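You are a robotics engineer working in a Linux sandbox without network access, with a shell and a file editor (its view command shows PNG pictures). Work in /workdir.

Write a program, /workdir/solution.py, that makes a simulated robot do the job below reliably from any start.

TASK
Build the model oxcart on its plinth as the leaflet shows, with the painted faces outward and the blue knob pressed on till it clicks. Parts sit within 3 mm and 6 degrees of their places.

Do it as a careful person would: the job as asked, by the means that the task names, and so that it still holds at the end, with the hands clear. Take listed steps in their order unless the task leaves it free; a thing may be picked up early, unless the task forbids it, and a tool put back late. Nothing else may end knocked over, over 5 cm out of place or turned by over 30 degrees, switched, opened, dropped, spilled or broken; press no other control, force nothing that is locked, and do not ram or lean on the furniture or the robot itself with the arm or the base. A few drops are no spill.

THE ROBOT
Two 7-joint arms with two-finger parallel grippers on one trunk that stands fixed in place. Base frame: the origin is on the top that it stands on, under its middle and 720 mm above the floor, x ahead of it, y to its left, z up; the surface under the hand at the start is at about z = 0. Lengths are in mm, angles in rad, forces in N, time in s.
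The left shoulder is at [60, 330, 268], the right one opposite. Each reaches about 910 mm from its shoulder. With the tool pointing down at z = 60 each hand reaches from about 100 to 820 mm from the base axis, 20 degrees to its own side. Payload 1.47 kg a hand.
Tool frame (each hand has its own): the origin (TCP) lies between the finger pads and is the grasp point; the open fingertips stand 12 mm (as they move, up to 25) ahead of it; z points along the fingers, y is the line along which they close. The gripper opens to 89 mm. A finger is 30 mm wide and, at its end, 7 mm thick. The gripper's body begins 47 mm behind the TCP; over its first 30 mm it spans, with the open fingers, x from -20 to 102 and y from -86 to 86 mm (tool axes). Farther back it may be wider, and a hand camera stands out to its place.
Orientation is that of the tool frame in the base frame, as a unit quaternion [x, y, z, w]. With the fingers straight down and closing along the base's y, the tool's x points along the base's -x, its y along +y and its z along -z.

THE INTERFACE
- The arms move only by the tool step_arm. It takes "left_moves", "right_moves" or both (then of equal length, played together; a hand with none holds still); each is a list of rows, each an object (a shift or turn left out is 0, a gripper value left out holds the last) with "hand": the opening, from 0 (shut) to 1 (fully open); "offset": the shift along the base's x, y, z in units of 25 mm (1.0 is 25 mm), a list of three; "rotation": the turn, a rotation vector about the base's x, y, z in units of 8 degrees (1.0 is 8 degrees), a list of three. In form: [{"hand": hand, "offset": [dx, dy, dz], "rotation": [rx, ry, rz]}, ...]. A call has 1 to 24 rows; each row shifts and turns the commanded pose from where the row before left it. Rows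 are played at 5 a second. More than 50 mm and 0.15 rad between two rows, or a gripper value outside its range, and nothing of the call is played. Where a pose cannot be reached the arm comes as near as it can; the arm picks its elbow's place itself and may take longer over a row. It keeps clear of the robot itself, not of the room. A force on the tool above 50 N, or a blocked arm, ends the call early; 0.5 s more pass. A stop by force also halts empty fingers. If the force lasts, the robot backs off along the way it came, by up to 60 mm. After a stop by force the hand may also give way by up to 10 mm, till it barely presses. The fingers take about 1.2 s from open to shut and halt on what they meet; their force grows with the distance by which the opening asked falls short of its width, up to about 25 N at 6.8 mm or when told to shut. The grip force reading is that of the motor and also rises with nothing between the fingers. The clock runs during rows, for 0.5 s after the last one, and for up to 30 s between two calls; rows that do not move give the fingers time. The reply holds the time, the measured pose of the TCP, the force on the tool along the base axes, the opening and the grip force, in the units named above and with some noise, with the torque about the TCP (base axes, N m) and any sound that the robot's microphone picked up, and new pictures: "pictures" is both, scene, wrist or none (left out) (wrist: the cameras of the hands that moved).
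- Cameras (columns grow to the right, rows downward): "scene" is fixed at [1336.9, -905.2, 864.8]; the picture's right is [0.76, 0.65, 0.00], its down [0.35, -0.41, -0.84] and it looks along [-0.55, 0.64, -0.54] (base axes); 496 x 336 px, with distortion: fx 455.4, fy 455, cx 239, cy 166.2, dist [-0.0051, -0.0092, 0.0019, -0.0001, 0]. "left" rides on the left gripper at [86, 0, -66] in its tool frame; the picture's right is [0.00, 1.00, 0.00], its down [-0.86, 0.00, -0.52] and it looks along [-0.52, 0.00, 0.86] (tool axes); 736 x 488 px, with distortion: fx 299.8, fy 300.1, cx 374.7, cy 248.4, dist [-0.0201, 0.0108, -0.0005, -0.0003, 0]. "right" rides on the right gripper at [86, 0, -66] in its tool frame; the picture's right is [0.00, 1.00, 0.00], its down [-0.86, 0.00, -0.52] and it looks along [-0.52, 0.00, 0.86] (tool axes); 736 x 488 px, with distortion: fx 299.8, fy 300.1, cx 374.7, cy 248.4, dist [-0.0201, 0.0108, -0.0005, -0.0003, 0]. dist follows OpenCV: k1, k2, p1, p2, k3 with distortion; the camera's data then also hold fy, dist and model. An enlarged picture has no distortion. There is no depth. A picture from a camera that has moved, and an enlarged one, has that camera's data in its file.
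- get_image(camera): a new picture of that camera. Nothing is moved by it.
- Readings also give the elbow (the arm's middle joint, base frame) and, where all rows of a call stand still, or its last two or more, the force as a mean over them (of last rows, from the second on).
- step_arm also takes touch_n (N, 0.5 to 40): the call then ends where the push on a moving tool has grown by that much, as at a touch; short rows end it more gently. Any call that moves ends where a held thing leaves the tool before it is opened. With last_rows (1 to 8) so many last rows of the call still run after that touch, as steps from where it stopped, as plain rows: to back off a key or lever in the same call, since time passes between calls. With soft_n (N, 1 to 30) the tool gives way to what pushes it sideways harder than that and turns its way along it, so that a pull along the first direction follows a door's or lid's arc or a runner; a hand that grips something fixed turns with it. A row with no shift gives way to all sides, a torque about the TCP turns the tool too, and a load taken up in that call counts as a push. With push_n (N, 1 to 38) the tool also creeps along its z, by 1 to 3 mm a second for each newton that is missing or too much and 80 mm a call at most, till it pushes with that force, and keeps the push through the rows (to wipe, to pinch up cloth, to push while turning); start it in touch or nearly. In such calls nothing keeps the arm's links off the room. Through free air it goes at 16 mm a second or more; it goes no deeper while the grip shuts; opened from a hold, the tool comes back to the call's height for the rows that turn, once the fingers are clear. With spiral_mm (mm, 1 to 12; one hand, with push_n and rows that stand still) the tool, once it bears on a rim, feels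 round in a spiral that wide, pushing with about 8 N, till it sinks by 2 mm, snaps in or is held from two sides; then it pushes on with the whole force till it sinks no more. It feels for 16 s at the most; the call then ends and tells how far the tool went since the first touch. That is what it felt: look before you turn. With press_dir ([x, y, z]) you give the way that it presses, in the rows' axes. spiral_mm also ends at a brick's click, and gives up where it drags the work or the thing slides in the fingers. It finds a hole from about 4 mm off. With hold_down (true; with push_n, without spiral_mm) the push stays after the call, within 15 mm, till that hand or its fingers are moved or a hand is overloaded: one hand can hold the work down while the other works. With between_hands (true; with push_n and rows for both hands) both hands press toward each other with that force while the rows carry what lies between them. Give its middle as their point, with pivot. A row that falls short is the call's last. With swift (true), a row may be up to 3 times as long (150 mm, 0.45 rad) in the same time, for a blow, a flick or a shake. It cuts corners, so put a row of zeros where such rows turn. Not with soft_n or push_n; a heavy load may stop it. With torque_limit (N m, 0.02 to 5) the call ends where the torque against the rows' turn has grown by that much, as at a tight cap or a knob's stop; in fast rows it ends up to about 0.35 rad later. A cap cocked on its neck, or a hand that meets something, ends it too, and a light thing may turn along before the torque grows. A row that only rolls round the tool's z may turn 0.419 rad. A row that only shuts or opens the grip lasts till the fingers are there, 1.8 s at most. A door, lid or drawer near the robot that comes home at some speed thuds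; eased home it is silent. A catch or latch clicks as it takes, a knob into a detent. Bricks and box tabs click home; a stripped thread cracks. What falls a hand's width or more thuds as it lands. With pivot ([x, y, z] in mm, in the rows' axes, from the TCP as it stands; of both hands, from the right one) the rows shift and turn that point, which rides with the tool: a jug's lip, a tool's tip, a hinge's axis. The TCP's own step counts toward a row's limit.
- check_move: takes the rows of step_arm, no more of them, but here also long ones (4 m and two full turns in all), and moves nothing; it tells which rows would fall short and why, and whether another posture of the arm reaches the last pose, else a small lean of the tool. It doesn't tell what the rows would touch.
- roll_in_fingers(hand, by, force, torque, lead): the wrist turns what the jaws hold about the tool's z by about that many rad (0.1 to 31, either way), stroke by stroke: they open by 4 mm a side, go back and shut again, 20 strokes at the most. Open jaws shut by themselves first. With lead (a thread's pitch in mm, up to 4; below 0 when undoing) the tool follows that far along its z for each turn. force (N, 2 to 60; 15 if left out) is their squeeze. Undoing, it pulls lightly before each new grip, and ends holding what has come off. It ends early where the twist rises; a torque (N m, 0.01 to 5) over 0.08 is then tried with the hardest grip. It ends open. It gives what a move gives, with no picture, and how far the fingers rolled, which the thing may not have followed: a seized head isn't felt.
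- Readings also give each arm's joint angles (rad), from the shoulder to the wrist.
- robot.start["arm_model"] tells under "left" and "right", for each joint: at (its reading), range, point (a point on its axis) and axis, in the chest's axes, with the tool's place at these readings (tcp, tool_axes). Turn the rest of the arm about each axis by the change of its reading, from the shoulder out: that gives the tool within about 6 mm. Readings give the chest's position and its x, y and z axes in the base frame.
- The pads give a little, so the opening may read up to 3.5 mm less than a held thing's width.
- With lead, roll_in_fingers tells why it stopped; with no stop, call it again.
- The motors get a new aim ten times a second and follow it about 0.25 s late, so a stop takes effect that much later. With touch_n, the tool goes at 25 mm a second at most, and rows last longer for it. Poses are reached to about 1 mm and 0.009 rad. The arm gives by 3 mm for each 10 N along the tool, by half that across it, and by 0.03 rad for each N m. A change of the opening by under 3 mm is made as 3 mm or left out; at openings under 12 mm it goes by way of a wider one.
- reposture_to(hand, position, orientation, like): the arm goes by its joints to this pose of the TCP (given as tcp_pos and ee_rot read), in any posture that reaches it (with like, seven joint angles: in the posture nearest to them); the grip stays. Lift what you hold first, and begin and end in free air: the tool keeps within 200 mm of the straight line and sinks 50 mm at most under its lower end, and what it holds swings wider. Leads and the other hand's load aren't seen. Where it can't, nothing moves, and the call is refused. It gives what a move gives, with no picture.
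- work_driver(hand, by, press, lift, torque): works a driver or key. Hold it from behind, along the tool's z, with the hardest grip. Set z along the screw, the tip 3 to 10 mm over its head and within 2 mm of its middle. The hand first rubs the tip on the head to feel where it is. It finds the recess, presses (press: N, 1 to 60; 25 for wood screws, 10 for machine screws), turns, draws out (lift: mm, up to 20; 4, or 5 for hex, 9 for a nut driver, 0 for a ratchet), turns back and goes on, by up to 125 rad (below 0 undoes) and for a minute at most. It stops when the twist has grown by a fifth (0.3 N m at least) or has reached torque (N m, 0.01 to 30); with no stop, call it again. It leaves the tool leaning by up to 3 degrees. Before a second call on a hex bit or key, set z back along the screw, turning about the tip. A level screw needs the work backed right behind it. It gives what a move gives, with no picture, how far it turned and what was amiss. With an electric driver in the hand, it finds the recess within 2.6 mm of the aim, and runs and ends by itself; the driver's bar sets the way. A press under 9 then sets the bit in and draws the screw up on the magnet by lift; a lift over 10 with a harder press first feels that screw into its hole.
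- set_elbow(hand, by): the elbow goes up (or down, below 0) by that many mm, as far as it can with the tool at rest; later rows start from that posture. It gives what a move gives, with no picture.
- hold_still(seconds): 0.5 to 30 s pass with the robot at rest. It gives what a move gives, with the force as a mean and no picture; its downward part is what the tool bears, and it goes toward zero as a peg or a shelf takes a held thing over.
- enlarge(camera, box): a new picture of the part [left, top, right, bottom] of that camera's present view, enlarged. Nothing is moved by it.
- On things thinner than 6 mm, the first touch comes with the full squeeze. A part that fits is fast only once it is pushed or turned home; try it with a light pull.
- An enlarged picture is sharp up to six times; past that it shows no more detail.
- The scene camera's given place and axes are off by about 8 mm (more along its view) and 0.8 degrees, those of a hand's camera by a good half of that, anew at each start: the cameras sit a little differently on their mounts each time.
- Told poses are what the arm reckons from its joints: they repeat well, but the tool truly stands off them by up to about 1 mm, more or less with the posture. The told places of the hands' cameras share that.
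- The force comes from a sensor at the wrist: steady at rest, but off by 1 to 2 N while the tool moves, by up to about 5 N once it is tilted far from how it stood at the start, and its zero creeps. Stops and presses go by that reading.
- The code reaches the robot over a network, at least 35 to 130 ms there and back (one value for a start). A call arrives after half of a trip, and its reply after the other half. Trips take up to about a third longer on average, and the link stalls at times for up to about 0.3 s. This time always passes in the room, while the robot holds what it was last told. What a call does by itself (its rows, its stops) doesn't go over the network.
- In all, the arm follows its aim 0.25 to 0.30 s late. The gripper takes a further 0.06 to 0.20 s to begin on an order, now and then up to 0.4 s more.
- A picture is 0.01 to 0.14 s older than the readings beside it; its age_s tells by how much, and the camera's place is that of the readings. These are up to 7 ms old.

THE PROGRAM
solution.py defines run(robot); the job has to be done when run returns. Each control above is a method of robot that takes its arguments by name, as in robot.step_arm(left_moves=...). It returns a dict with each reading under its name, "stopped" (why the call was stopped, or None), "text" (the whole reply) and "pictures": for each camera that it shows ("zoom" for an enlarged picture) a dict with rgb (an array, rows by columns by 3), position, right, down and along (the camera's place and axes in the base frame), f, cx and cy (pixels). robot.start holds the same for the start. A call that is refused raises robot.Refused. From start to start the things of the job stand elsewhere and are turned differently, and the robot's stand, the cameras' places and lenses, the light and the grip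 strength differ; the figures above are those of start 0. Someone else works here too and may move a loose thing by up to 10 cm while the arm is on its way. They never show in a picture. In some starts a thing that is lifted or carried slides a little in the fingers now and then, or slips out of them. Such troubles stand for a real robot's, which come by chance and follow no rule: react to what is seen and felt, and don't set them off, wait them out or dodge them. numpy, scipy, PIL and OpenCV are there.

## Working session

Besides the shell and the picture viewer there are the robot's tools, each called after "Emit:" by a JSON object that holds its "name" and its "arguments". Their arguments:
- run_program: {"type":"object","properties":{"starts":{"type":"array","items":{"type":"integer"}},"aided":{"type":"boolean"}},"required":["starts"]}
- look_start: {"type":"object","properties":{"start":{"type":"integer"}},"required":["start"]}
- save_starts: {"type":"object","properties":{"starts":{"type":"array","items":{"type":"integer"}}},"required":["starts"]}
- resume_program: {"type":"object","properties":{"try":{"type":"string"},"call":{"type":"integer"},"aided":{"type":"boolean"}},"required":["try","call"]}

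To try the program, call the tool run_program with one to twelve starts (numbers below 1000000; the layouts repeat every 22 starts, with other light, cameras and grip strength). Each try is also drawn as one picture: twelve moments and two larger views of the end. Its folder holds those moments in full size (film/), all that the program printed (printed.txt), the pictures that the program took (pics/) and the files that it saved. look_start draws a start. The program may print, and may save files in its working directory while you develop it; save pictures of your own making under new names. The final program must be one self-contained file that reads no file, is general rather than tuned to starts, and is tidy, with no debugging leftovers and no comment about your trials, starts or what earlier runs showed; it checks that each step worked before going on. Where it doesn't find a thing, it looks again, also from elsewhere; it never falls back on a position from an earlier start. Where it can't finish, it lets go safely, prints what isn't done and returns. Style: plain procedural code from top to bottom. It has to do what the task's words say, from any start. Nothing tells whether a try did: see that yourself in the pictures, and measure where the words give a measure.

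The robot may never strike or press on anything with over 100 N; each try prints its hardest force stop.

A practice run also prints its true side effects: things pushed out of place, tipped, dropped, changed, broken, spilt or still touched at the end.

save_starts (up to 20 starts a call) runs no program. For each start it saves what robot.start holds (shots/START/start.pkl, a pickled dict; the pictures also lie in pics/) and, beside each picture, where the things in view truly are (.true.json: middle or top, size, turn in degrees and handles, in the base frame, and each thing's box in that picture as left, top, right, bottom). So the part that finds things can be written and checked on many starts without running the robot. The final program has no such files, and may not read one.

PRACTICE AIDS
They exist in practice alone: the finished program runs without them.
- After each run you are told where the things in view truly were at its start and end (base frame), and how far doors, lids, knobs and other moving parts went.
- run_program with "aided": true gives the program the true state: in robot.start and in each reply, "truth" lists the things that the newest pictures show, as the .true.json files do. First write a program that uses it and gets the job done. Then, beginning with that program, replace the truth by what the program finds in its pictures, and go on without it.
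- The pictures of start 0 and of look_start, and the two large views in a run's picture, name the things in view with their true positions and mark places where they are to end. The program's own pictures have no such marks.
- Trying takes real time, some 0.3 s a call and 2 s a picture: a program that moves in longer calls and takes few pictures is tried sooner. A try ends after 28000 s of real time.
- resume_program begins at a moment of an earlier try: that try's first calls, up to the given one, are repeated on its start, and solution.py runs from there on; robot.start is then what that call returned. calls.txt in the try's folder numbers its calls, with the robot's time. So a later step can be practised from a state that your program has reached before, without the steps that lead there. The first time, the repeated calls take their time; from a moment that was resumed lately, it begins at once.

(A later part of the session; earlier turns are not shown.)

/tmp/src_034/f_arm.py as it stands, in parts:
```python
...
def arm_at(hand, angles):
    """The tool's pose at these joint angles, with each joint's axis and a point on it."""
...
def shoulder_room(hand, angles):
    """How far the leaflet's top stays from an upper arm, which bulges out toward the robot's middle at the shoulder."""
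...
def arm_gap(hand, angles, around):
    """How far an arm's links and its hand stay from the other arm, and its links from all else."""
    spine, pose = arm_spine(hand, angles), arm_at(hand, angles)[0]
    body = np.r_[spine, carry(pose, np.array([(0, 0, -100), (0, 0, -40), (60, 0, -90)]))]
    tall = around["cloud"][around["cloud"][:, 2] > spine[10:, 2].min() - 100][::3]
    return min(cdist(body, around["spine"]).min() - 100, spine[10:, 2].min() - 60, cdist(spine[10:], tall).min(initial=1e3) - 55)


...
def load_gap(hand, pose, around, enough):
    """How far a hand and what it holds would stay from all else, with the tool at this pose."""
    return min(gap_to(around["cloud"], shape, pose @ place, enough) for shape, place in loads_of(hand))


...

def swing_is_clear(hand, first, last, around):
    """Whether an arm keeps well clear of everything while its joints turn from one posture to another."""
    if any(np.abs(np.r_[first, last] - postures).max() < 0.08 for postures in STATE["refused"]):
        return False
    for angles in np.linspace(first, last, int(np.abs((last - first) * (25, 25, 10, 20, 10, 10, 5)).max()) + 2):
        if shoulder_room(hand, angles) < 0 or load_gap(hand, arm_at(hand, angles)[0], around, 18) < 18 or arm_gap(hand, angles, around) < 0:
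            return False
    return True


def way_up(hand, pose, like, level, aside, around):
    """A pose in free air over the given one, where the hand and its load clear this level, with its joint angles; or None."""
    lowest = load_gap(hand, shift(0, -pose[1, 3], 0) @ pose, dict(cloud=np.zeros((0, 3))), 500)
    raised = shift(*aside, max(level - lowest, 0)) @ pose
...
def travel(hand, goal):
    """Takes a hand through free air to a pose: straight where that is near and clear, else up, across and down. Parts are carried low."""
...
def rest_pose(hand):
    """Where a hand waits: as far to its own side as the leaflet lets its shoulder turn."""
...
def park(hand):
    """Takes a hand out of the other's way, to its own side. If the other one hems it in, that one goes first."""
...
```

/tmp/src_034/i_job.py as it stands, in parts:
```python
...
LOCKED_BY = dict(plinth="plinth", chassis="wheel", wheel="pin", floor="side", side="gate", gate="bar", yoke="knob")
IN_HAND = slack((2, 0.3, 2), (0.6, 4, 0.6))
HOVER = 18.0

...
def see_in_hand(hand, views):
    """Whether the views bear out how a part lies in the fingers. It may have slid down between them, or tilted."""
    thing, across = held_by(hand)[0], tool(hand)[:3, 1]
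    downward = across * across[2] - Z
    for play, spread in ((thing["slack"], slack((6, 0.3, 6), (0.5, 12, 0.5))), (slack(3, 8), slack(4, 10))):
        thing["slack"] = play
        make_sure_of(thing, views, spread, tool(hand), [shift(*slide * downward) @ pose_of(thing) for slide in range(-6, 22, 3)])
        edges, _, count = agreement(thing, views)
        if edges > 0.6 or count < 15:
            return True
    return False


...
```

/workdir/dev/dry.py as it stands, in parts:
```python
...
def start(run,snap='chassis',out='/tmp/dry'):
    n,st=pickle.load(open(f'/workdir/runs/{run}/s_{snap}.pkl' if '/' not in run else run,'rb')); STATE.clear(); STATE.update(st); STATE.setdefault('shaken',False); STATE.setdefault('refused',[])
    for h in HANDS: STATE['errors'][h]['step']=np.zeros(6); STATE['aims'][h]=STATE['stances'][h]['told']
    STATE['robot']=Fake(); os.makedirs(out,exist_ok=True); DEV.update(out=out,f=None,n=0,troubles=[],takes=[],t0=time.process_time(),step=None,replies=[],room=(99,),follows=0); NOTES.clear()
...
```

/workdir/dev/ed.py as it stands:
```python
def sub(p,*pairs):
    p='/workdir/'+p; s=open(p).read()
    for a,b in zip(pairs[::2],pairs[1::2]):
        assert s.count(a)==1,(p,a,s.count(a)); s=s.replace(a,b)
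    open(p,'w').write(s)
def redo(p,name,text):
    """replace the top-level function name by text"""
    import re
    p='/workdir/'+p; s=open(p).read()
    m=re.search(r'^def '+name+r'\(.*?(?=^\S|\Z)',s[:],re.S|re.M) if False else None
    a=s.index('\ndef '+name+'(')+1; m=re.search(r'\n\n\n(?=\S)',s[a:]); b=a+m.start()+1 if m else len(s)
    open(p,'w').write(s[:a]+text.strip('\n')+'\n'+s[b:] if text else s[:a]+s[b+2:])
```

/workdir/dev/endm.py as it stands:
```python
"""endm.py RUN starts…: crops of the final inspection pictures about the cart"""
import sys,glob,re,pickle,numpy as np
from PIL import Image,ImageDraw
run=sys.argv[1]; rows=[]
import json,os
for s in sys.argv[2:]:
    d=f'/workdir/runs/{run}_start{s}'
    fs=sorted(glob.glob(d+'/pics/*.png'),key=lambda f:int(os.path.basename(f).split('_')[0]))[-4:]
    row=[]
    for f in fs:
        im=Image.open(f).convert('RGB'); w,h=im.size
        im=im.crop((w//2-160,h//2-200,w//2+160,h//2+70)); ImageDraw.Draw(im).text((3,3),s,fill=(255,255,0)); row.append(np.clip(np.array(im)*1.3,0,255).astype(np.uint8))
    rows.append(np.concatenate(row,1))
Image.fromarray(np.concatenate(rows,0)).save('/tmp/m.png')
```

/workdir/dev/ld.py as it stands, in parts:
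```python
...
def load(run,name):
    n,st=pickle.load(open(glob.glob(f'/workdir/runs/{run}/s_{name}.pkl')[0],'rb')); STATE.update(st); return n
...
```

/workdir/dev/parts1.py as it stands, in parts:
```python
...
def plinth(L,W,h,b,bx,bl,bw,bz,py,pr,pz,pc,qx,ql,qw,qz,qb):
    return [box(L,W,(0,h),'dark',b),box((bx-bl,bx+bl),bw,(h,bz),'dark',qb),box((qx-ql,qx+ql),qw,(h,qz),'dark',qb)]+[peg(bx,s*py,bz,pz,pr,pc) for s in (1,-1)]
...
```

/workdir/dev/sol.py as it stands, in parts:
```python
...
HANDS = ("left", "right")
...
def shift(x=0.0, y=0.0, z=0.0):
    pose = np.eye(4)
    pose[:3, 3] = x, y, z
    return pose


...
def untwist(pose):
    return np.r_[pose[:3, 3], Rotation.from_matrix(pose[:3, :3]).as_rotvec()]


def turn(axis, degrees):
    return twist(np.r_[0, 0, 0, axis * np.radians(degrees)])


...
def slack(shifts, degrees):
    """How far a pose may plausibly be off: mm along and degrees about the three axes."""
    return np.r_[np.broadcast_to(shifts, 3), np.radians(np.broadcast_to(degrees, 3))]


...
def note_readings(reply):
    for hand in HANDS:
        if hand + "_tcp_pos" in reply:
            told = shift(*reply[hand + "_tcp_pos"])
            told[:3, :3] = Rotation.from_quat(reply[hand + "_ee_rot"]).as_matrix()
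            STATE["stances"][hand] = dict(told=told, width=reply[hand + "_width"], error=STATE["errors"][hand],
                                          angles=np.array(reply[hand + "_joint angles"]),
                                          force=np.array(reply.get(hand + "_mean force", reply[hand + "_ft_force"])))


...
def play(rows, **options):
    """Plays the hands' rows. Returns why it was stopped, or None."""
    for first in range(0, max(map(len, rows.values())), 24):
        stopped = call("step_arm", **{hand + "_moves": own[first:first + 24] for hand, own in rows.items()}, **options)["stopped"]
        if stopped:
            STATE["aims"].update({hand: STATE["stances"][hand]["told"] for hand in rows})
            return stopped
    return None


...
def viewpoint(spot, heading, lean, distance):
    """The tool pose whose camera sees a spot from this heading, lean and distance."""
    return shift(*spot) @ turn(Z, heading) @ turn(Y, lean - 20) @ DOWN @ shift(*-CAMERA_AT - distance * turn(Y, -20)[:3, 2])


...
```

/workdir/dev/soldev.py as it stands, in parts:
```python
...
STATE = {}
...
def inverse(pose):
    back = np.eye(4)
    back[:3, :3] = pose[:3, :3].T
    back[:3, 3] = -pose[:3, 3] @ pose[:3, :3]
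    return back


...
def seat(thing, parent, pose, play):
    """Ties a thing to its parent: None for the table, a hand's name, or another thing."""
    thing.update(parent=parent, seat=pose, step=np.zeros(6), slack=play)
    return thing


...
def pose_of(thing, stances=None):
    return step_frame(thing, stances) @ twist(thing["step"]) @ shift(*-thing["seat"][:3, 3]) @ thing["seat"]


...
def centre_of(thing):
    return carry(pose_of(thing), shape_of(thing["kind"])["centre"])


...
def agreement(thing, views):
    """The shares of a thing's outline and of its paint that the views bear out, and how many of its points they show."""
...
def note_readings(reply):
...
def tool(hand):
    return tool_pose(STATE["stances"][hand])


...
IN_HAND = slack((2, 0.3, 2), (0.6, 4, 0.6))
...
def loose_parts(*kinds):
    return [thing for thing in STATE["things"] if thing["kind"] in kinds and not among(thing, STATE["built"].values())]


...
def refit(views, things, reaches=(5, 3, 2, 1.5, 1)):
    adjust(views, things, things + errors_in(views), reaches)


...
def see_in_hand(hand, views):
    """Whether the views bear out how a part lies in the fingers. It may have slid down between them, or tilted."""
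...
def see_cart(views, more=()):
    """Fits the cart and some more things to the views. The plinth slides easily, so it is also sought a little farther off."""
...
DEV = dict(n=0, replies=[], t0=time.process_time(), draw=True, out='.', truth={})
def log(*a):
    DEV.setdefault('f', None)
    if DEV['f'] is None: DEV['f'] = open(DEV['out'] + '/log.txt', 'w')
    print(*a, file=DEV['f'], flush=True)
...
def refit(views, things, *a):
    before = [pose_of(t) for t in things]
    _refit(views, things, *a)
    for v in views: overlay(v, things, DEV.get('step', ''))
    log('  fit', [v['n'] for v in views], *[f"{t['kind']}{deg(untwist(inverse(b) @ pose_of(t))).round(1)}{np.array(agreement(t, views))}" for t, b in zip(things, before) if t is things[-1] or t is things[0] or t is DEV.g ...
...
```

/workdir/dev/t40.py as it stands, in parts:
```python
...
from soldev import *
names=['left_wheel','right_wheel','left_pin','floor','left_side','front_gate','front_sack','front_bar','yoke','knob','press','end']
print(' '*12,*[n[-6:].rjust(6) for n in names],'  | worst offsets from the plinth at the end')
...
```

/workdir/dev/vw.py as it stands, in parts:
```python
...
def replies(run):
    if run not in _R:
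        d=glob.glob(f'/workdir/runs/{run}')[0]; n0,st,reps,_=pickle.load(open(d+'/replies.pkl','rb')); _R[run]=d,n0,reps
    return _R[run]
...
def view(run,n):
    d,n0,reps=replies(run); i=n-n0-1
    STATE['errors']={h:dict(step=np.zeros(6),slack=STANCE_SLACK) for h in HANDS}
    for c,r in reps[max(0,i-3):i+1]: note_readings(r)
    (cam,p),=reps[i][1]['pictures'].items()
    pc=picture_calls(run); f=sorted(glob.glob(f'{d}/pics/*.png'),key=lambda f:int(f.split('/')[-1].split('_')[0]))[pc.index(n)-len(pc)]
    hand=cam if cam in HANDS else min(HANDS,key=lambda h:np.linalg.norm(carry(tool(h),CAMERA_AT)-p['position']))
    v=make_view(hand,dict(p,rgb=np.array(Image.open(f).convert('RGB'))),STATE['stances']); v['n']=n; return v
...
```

```bash
cd /workdir/dev; cat ld.py; cat > t45.py <<'EOF'
from vw import *
import soldev as S
S.DEV['draw']=False; S.DEV['out']='/tmp/rp'; os.makedirs('/tmp/rp',exist_ok=True)
def setup(run,grip_call):
    st=pickle.load(open(f'/workdir/runs/{run}/s_left_wheel.pkl','rb'))[1]; STATE.clear(); STATE.update(st)
    d,n0,reps=replies(run); note_readings(reps[grip_call-1][1]); 
    w=min(loose_parts('wheel'),key=lambda t:np.linalg.norm(centre_of(t)-tool('right')[:3,3]))
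    seat(w,'right',inverse(tool('right'))@pose_of(w),IN_HAND); return w
def pair(run,a,b):
    v=[view(run,a),view(run,b)]; v[0]['stances']=v[1]['stances']; return v
for run,g,pairs in (('034_start98',114,[(122,124),(127,129),(139,141),(153,155)]),('034_start89',113,[(121,123),(126,128),(140,142),(156,158)])):
  for mode in ('old','reseat'):
    w=setup(run,g); out=[]
    for a,b in pairs:
        vs=pair(run,a,b); see_cart(vs,[w]); see_in_hand('right',vs)
        if mode=='reseat':
            for _ in range(2):
                seat(w,'right',inverse(tool('right'))@pose_of(w),IN_HAND); refit(vs,list(STATE['built'].values())+[w])
        c=inverse(pose_of(STATE['built']['chassis']))
        out.append(f"{(inverse(tool('right'))@pose_of(w))[:3,3].round(1)} off axle {(c@pose_of(w))[[0,2],3].round(1)} {np.round(agreement(w,vs)[:2],2)}")
    print(run,mode,*out,sep='\n    ')
EOF
./py t45.py
```

```text
import pickle,glob,numpy as np,sol
from sol import *
np.set_printoptions(precision=2,suppress=True,linewidth=200)
def load(run,name):
    n,st=pickle.load(open(glob.glob(f'/workdir/runs/{run}/s_{name}.pkl')[0],'rb')); STATE.update(st); return n
def brief(P): return np.r_[P[:3, 3], np.degrees(np.arctan2(P[1, 0], P[0, 0])), np.degrees(np.arccos(np.clip(abs(P[2, 2]), 0, 1)))].round(1)
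def put(hand,pose,width=None):
    s=STATE['stances'][hand]; STATE['stances'][hand]=dict(s,told=pose,angles=angles_for(hand,pose),width=s['width'] if width is None else width); STATE['aims'][hand]=poseTraceback (most recent call last):
  File "/workdir/dev/t45.py", line 3, in <module>
    S.DEV['draw']=False; S.DEV['out']='/tmp/rp'; os.makedirs('/tmp/rp',exist_ok=True)
                                                 ^^
NameError: name 'os' is not defined. Did you forget to import 'os'?
```

```bash
cd /workdir/dev; sed -i '2,3d' t45.py; ./py t45.py
```

```text
034_start98
    old
    [-1.5  0.7 58.2] off axle [1.4 2.9] [0.87 0.59]
    [-2.7  0.4 57.2] off axle [1.4 1.4] [0.87 0.63]
    [-2.2  0.6 57.3] off axle [-0.8 -0.4] [0.86 0.62]
    [-2.3  0.5 57.8] off axle [0.5 0. ] [0.88 0.64]
034_start98
    reseat
    [-0.   0.2 61.9] off axle [-0.1 -1.1] [0.93 0.56]
    [ 0.2 -0.2 62.5] off axle [-1.4 -3.9] [0.92 0.59]
    [ 0.1  0.1 62.4] off axle [-3.  -5.5] [0.9  0.59]
    [-0.   0.1 62.3] off axle [-1.8 -4.6] [0.91 0.55]
034_start89
    old
    [ 1.5 -0.7 52.9] off axle [3.9 8.2] [0.78 0.6 ]
    [ 1.2 -0.5 52. ] off axle [-0.5  2.8] [0.8  0.57]
    [ 1.5 -0.6 52.1] off axle [0.5 1.4] [0.84 0.56]
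    [ 1.9 -0.7 52.9] off axle [0.5 0.2] [0.83 0.58]
034_start89
    reseat
    [ 3.7 -0.2 56.1] off axle [5.8 4.7] [0.87 0.62]
    [ 3.8  0.3 56.7] off axle [ 1.9 -2.1] [0.89 0.6 ]
    [ 3.9  0.3 56.7] off axle [ 2.8 -3.3] [0.91 0.59]
    [ 4.  -0.1 56.8] off axle [ 2.2 -3.9] [0.9  0.59]
```

```bash
cd /workdir/dev; cat > /tmp/e.py <<'EOF'
from ed import *
sub('src/i_job.py',
'''for slide in range(-6, 22, 3)])
        edges, _, count = agreement(thing, views)
''',
'''for slide in range(-6, 22, 3)])
        for _ in range(3):
            if np.linalg.norm(thing["step"][:3]) > 2.5:
                refit(views, [seat(thing, hand, inverse(tool(hand)) @ pose_of(thing), play)], (3, 2, 1.5, 1))
        edges, _, count = agreement(thing, views)
''')
redo('src/f_arm.py','swing_is_clear','''
def swing_is_clear(hand, first, last, around):
    """Whether an arm keeps well clear of everything while its joints turn from one posture to another.

    A shoulder that already stands close to the leaflet may pass it about as closely.
    """
    if any(np.abs(np.r_[first, last] - postures).max() < 0.08 for postures in STATE["refused"]):
        return False
    least = min(shoulder_room(hand, STATE["stances"][hand]["angles"]) - 2.5, 0)
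    sweep = np.linspace(first, last, int(np.abs((last - first) * (25, 25, 10, 20, 10, 10, 5)).max()) + 2)
    return all(shoulder_room(hand, angles) >= least and load_gap(hand, arm_at(hand, angles)[0], around, 18) == 18
               and arm_gap(hand, angles, around) >= 0 for angles in sweep)
''')
EOF
PYTHONPATH=. python /tmp/e.py && python build.py && ./py lint.py; sed -i "s/for mode in ('old','reseat')/for mode in ('new',)/" t45.py; ./py t45.py
cat > t46.py <<'EOF'
"""leaflet anywhere near where it stands: can both hands leave the survey's end, park and fetch?"""
from dry import *
rng=np.random.default_rng(int(sys.argv[1]))
for k in range(int(sys.argv[2])):
    start('034_start92',out='/tmp/dry/y'+sys.argv[1]); L=next(t for t in STATE['things'] if t['kind']=='leaflet')
    x,y,a=(265.2,5.6,-2.4) if k==0 else (rng.uniform(252,290),rng.uniform(-45,25),rng.uniform(-7,7))
    seat(L,None,shift(x,y,0)@turn(Z,a),L['slack']); r0=round(shoulder_room('left',STATE['stances']['left']['angles']),1)
    try:
        for h in HANDS: park(h)
        travel('left',viewpoint((540,240,0),135,35,370)); park('left'); travel('right',viewpoint((540,-240,0),-135,35,370)); park('right'); end='OK'
    except Trouble as e: end='FAIL '+str(e)
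    print(round(x),round(y),round(a),'room at first',r0,end,DEV['room'][:2],[int(rest_pose(h)[1,3]) for h in HANDS],'cpu %.0f'%(time.process_time()-DEV['t0']),flush=True)
EOF
(./py t46.py 1 16 > /tmp/a.txt & ./py t46.py 2 16 > /tmp/b.txt; wait); cat /tmp/a.txt /tmp/b.txt
```

```text
[True, True] True
unused ['run'] []
034_start98
    new
    [-2.1  0.4 59.4] off axle [1.8 1.4] [0.89 0.62]
    [-1.2  0.4 60. ] off axle [ 0.  -1.5] [0.88 0.59]
    [-0.9  0.6 60.5] off axle [-1.9 -3.7] [0.86 0.61]
    [-0.4  0.2 62.5] off axle [-1.5 -5.1] [0.92 0.58]
034_start89
    new
    [ 1.9 -0.6 53.7] off axle [4.3 7.3] [0.78 0.61]
    [ 2.3 -0.5 53.9] off axle [0.3 0.6] [0.82 0.58]
    [ 2.8 -0.5 54.4] off axle [ 1.5 -1.1] [0.86 0.6 ]
    [ 3.3 -0.5 55.6] off axle [ 1.5 -3. ] [0.87 0.57]
265 6 -2 room at first -1.1 OK (99,) [400, -480] cpu 2
271 22 -5 room at first -3.2 OK (99,) [440, -480] cpu 0
288 -23 -1 room at first 35.7 OK (99,) [480, -440] cpu 0
283 -16 1 room at first 28.1 OK (99,) [480, -440] cpu 0
253 8 1 room at first -8.2 OK (2, 'l') [360, -480] cpu 1
265 10 -3 room at first -5.5 OK (99,) [400, -480] cpu 0
269 -36 -1 room at first 36.6 OK (99,) [480, -360] cpu 0
260 -27 4 room at first 26.4 OK (99,) [480, -400] cpu 0
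263 -11 7 room at first 17.0 OK (99,) [480, -440] cpu 0
289 6 1 room at first 11.7 OK (99,) [480, -480] cpu 0
263 -34 7 room at first 36.3 OK (99,) [480, -440] cpu 0
272 -37 2 room at first 40.2 OK (99,) [480, -400] cpu 0
282 -2 6 room at first 18.2 OK (99,) [480, -480] cpu 0
254 -8 -1 room at first 5.1 OK (-1, 'r') [480, -360] cpu 0
254 0 5 room at first 1.9 OK (99,) [480, -400] cpu 0
275 -27 5 room at first 35.0 OK (0, 'r') [480, -480] cpu 1
265 6 -2 room at first -1.1 OK (99,) [400, -480] cpu 2
262 -24 4 room at first 25.9 OK (99,) [480, -400] cpu 0
255 -3 3 room at first 3.7 OK (99,) [480, -400] cpu 0
259 -41 -3 room at first 35.8 OK (-2, 'r') [480, -360] cpu 1
277 -6 -5 room at first 14.3 OK (99,) [480, -480] cpu 0
268 2 -1 room at first 4.1 OK (4, 'l') [480, -480] cpu 1
276 23 3 room at first -8.3 OK (99,) [400, -480] cpu 0
267 -32 -2 room at first 32.0 OK (0, 'r') [480, -360] cpu 0
271 17 4 room at first -5.2 OK (4, 'l') [360, -480] cpu 1
264 20 0 room at first -13.2 OK (99,) [400, -480] cpu 0
278 -37 -6 room at first 42.4 OK (99,) [480, -360] cpu 0
260 17 3 room at first -11.7 OK (1, 'l') [360, -480] cpu 1
284 0 -1 room at first 13.7 OK (99,) [480, -480] cpu 0
272 -3 5 room at first 13.7 OK (99,) [480, -480] cpu 0
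269 17 2 room at first -8.1 OK (99,) [360, -480] cpu 0
284 -10 3 room at first 23.9 OK (99,) [480, -480] cpu 0
```

```bash
cd /workdir/dev; cat > /tmp/e.py <<'EOF'
from ed import *
sub('src/i_job.py',
'''        for _ in range(3):
            if np.linalg.norm(thing["step"][:3]) > 2.5:
                refit(views, [seat(thing, hand, inverse(tool(hand)) @ pose_of(thing), play)], (3, 2, 1.5, 1))
''',
'''        if np.linalg.norm(thing["step"][:3]) > 3:
            seat(thing, hand, inverse(tool(hand)) @ pose_of(thing), np.maximum(play, SLID))
            refit(views, [*STATE["built"].values(), thing], (4, 3, 3, 2, 2, 1.5, 1))
''',
'''IN_HAND = slack((2, 0.3, 2), (0.6, 4, 0.6))
''','''IN_HAND, SLID = slack((2, 0.3, 2), (0.6, 4, 0.6)), slack((7, 0.3, 7), (0.6, 6, 0.6))
''')
EOF
PYTHONPATH=. python /tmp/e.py && python build.py && ./py lint.py; ./py t45.py
cat > t47.py <<'EOF'
"""in-hand steps at the last look before each push, from the logs: which parts slid"""
import glob,re,os,numpy as np
for d in sorted(glob.glob('/workdir/runs/03[0234]_start*')):
    txt=open(d+'/log.txt').read()
    for part in re.split(r'\n== ',txt)[1:]:
        name=part.split(' call')[0]
        fits=re.findall(r'fit \[(\d+), (\d+)\] plinth.*? (\w+)\[([^\]]*)\]\[([^\]]*)\]\s*$',part,re.M)
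        if fits and 'floor' not in name and float(fits[0][4].split()[0])<0.66 and part.count('  after '):
            print(os.path.basename(d),name,[(f[0],f[1],f[4].split()[0]) for f in fits[:3]],'pushes',part.count('  after '))
EOF
python t47.py
```

```text
[True, True] True
unused ['run'] []
034_start98
    new
    [ 0.1  0.3 62. ] off axle [-0.1 -1.1] [0.92 0.56]
    [ 0.2 -0.1 62.4] off axle [-1.4 -4. ] [0.91 0.59]
    [ 0.1  0.1 62.4] off axle [-3.  -5.5] [0.91 0.59]
    [ 0.   0.1 62.3] off axle [-1.8 -4.6] [0.92 0.56]
034_start89
    new
    [ 3.6 -0.3 55.7] off axle [5.6 5. ] [0.85 0.6 ]
    [ 3.9  0.1 56.6] off axle [ 1.8 -2.1] [0.88 0.59]
    [ 4.   0.1 56.5] off axle [ 2.7 -3.3] [0.89 0.59]
    [ 4.  -0.2 56.8] off axle [ 2.2 -3.9] [0.91 0.59]
032_start66 front gate [('481', '483', '0.6'), ('486', '488', '0.8'), ('510', '512', '0.97')] pushes 1
032_start69 chassis [('70', '72', '0.52'), ('75', '77', '0.97'), ('92', '94', '0.96')] pushes 1
032_start78 front bar [('674', '676', '0.52'), ('679', '681', '0.94'), ('694', '696', '0.92')] pushes 1
033_start100 rear sack [('707', '709', '0.5'), ('712', '714', '0.91'), ('733', '735', '0.81')] pushes 1
033_start97 front bar [('676', '678', '0.55'), ('681', '683', '0.99'), ('694', '696', '0.93')] pushes 1
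033_start97 rear bar [('717', '719', '0.57'), ('722', '724', '0.98'), ('735', '737', '0.96')] pushes 1
034_start117 right pin [('304', '306', '0.63'), ('309', '311', '0.67'), ('327', '329', '0.84')] pushes 1
034_start89 left wheel [('121', '123', '0.52'), ('126', '128', '0.81'), ('140', '142', '0.84')] pushes 5
034_start98 left wheel [('122', '124', '0.62'), ('127', '129', '0.86'), ('139', '141', '0.83')] pushes 8
034_start98 right pin [('427', '429', '0.54'), ('432', '434', '0.87'), ('445', '447', '0.94')] pushes 1
```

```bash
cd /workdir/dev; cat > t48.py <<'EOF'
from vw import *
import sol
def pair(run,a,b):
    v=[view(run,a),view(run,b)]; v[0]['stances']=v[1]['stances']; return v
CASES=[('032_start66','front_gate',[(481,483),(486,488)]),('032_start69','chassis',[(70,72),(75,77)]),('032_start78','front_bar',[(674,676),(679,681)]),('033_start100','rear_sack',[(707,709),(712,714)]),
 ('033_start97','front_bar',[(676,678),(681,683)]),('033_start97','rear_bar',[(717,719),(722,724)]),('034_start98','right_pin',[(427,429),(432,434)])]
keep=sol.SLID
for run,step,pairs in CASES:
  out=[]
  for slid in (None,keep):
    n=load(run,step); d,n0,reps=replies(run); kind=step.split('_')[-1]
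    g,hand=[(i,h) for i in range(n,pairs[0][0]) for h in HANDS if reps[i][0]=='step_arm' and h+'_width' in reps[i][1] and h+'_width' in reps[i-1][1] and reps[i-1][1][h+'_width']-reps[i][1][h+'_width']>5 and reps[i][1][h+'_tcp_pos'][2]<130 and reps[i][1][h+'_width']<55][-1]
    note_readings(reps[g][1]); w=min(loose_parts(kind),key=lambda t:np.linalg.norm(centre_of(t)-tool(hand)[:3,3]))
    seat(w,hand,inverse(tool(hand))@pose_of(w),IN_HAND); first=w['seat']
    real=sol.seat
    if slid is None: sol.seat=lambda t,*a:t
    for a,b in pairs:
        vs=pair(run,a,b); see_cart(vs,[w]); see_in_hand(hand,vs)
    sol.seat=real
    out.append(inverse(pose_of(STATE['built']['plinth']))@pose_of(w)); moved=untwist(inverse(first)@inverse(tool(hand))@pose_of(w)); ag=agreement(w,vs)[0]
  diff=untwist(inverse(out[0])@out[1])
  print(run,step,'slid',(moved*[1,1,1,57,57,57]).round(1),'new-old',(diff*[1,1,1,57,57,57]).round(1),round(ag,2))
EOF
./py t48.py
```

```text
032_start66 front_gate slid [  0.4   0.3 -10.2  -0.5  -1.6  -0.2] new-old [-0.  -0.  -0.6  0.   0.1 -0. ] 0.91
032_start69 chassis slid [-0.3  0.5 -6.3 -0.1 -0.2  0.3] new-old [ 0.1 -0.1 -0.2  0.1  0.1 -0.1] 0.97
032_start78 front_bar slid [-0.2 -0.6 -3.8 -4.4 -0.   0. ] new-old [-0.1  0.  -0.  -0.   0.1 -0. ] 0.93
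033_start100 rear_sack slid [ 0.9 -3.9  1.4 -3.8 -0.2 -0. ] new-old [ 0.  -0.1 -0.  -0.3 -0.   0. ] 0.91
033_start97 front_bar slid [-0.7 -1.5 -2.8 -4.   0.1 -0.1] new-old [-0.2 -0.1  0.1  0.   0.1  0. ] 0.98
033_start97 rear_bar slid [-0.2 -0.7 -2.4 -3.7 -0.3 -0.2] new-old [0. 0. 0. 0. 0. 0.] 0.96
034_start98 right_pin slid [ 0.1  0.  -9.  -0.4  0.1  0. ] new-old [ 0.1 -0.1 -0.2  0.1 -0.1  0. ] 0.84
```

```bash
cd /workdir/dev; ./lg 034_start123 280 345 150 | grep -E 'fit|TROUBLE|t3 ' | cut -c1-140; echo; ./lg 034_start123 816 845 170 | grep -E 'take|TROUBLE|put|==' | cut -c1-170
```

```text
 fit [287] floor[-0 -0.2 -0.3 0.2 -0 0.1][0.99 0.58 472]
 289 step9 t3 l[474.1 177.8 50.2 -90.4 0] w0.0 F[0 0.6 0] TOUCH 
 fit [294] floor[0.3 -0.4 -0.5 -0.1 0 0][0.48 0.54 470]
 fit [297] floor[-0.1 -0.1 0.2 0.1 0.1 0][0.99 0.56 470]
 299 step9 t3 l[487.1 177.7 50.2 -90.4 0] w0.0 F[-0.2 0.4 -0.2] TOUCH 
 fit [304] floor[0.4 0.1 -0.2 0.2 0.1 0][0.51 0.55 472]
 fit [307] floor[-0.1 0.2 -0.2 0 0 0][0.99 0.57 470]
 309 step9 t3 l[487.2 177.6 50 -90.4 0] w0.0 F[-0.5 0.5 -0.1] TOUCH 
 fit [314] floor[1 -0.4 -0.2 0 0 0][0.49 0.55 472]
 fit [317] floor[-0 0.1 0 0.1 0.1 0][0.99 0.57 470]
 319 step9 t3 l[487.5 177.7 50.1 -90.5 0.2] w0.0 F[-0.1 0.3 -0.1] TOUCH 
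 fit [324] floor[-1.8 -0.3 -0.3 0 0.1 0][0.53 0.54 472]
 fit [327] floor[-0.5 -0.1 0.1 0 0 0][0.99 0.56 472]
 329 step9 t3 l[489 176.9 50 -90.5 0.2] w0.0 F[-0.2 0.6 -0.1] TOUCH 
 fit [334] floor[-2.6 1.4 0.1 -0 -0 0.2][0.99 0.57 470]
 TROUBLE 334 the floor does not come away from the tray's rim
 fit [338] floor[-0.2 -0.1 0 0 -0 0][0.99 0.58 470]
 340 step9 t3 l[490.2 178.6 50.2 -90.5 0.2] w0.0 F[0.3 0.4 -0.4] TOUCH 
 fit [345] floor[2.3 -0.3 -0 -0 0 -0][0.99 0.58 472]

 put_down knob
 TROUBLE 838 no grip was found in which the knob can be set in
== knob call 839 cpu 557
 take knob right [457.9 -288.8 17.2 -0.2 89.9] tool [457.8 -306.2 40.2 89.8 44.9] cost 8.38 open 36.2 cpu 582
```

```bash
cd /workdir/dev; ./py endm.py 034 113 123 88 89 90 93; cp /tmp/m.png /tmp/m1.png; ./py endm.py 034 94 96 98 117 107; cp /tmp/m.png /tmp/m2.png
```

```text
(no output)
```

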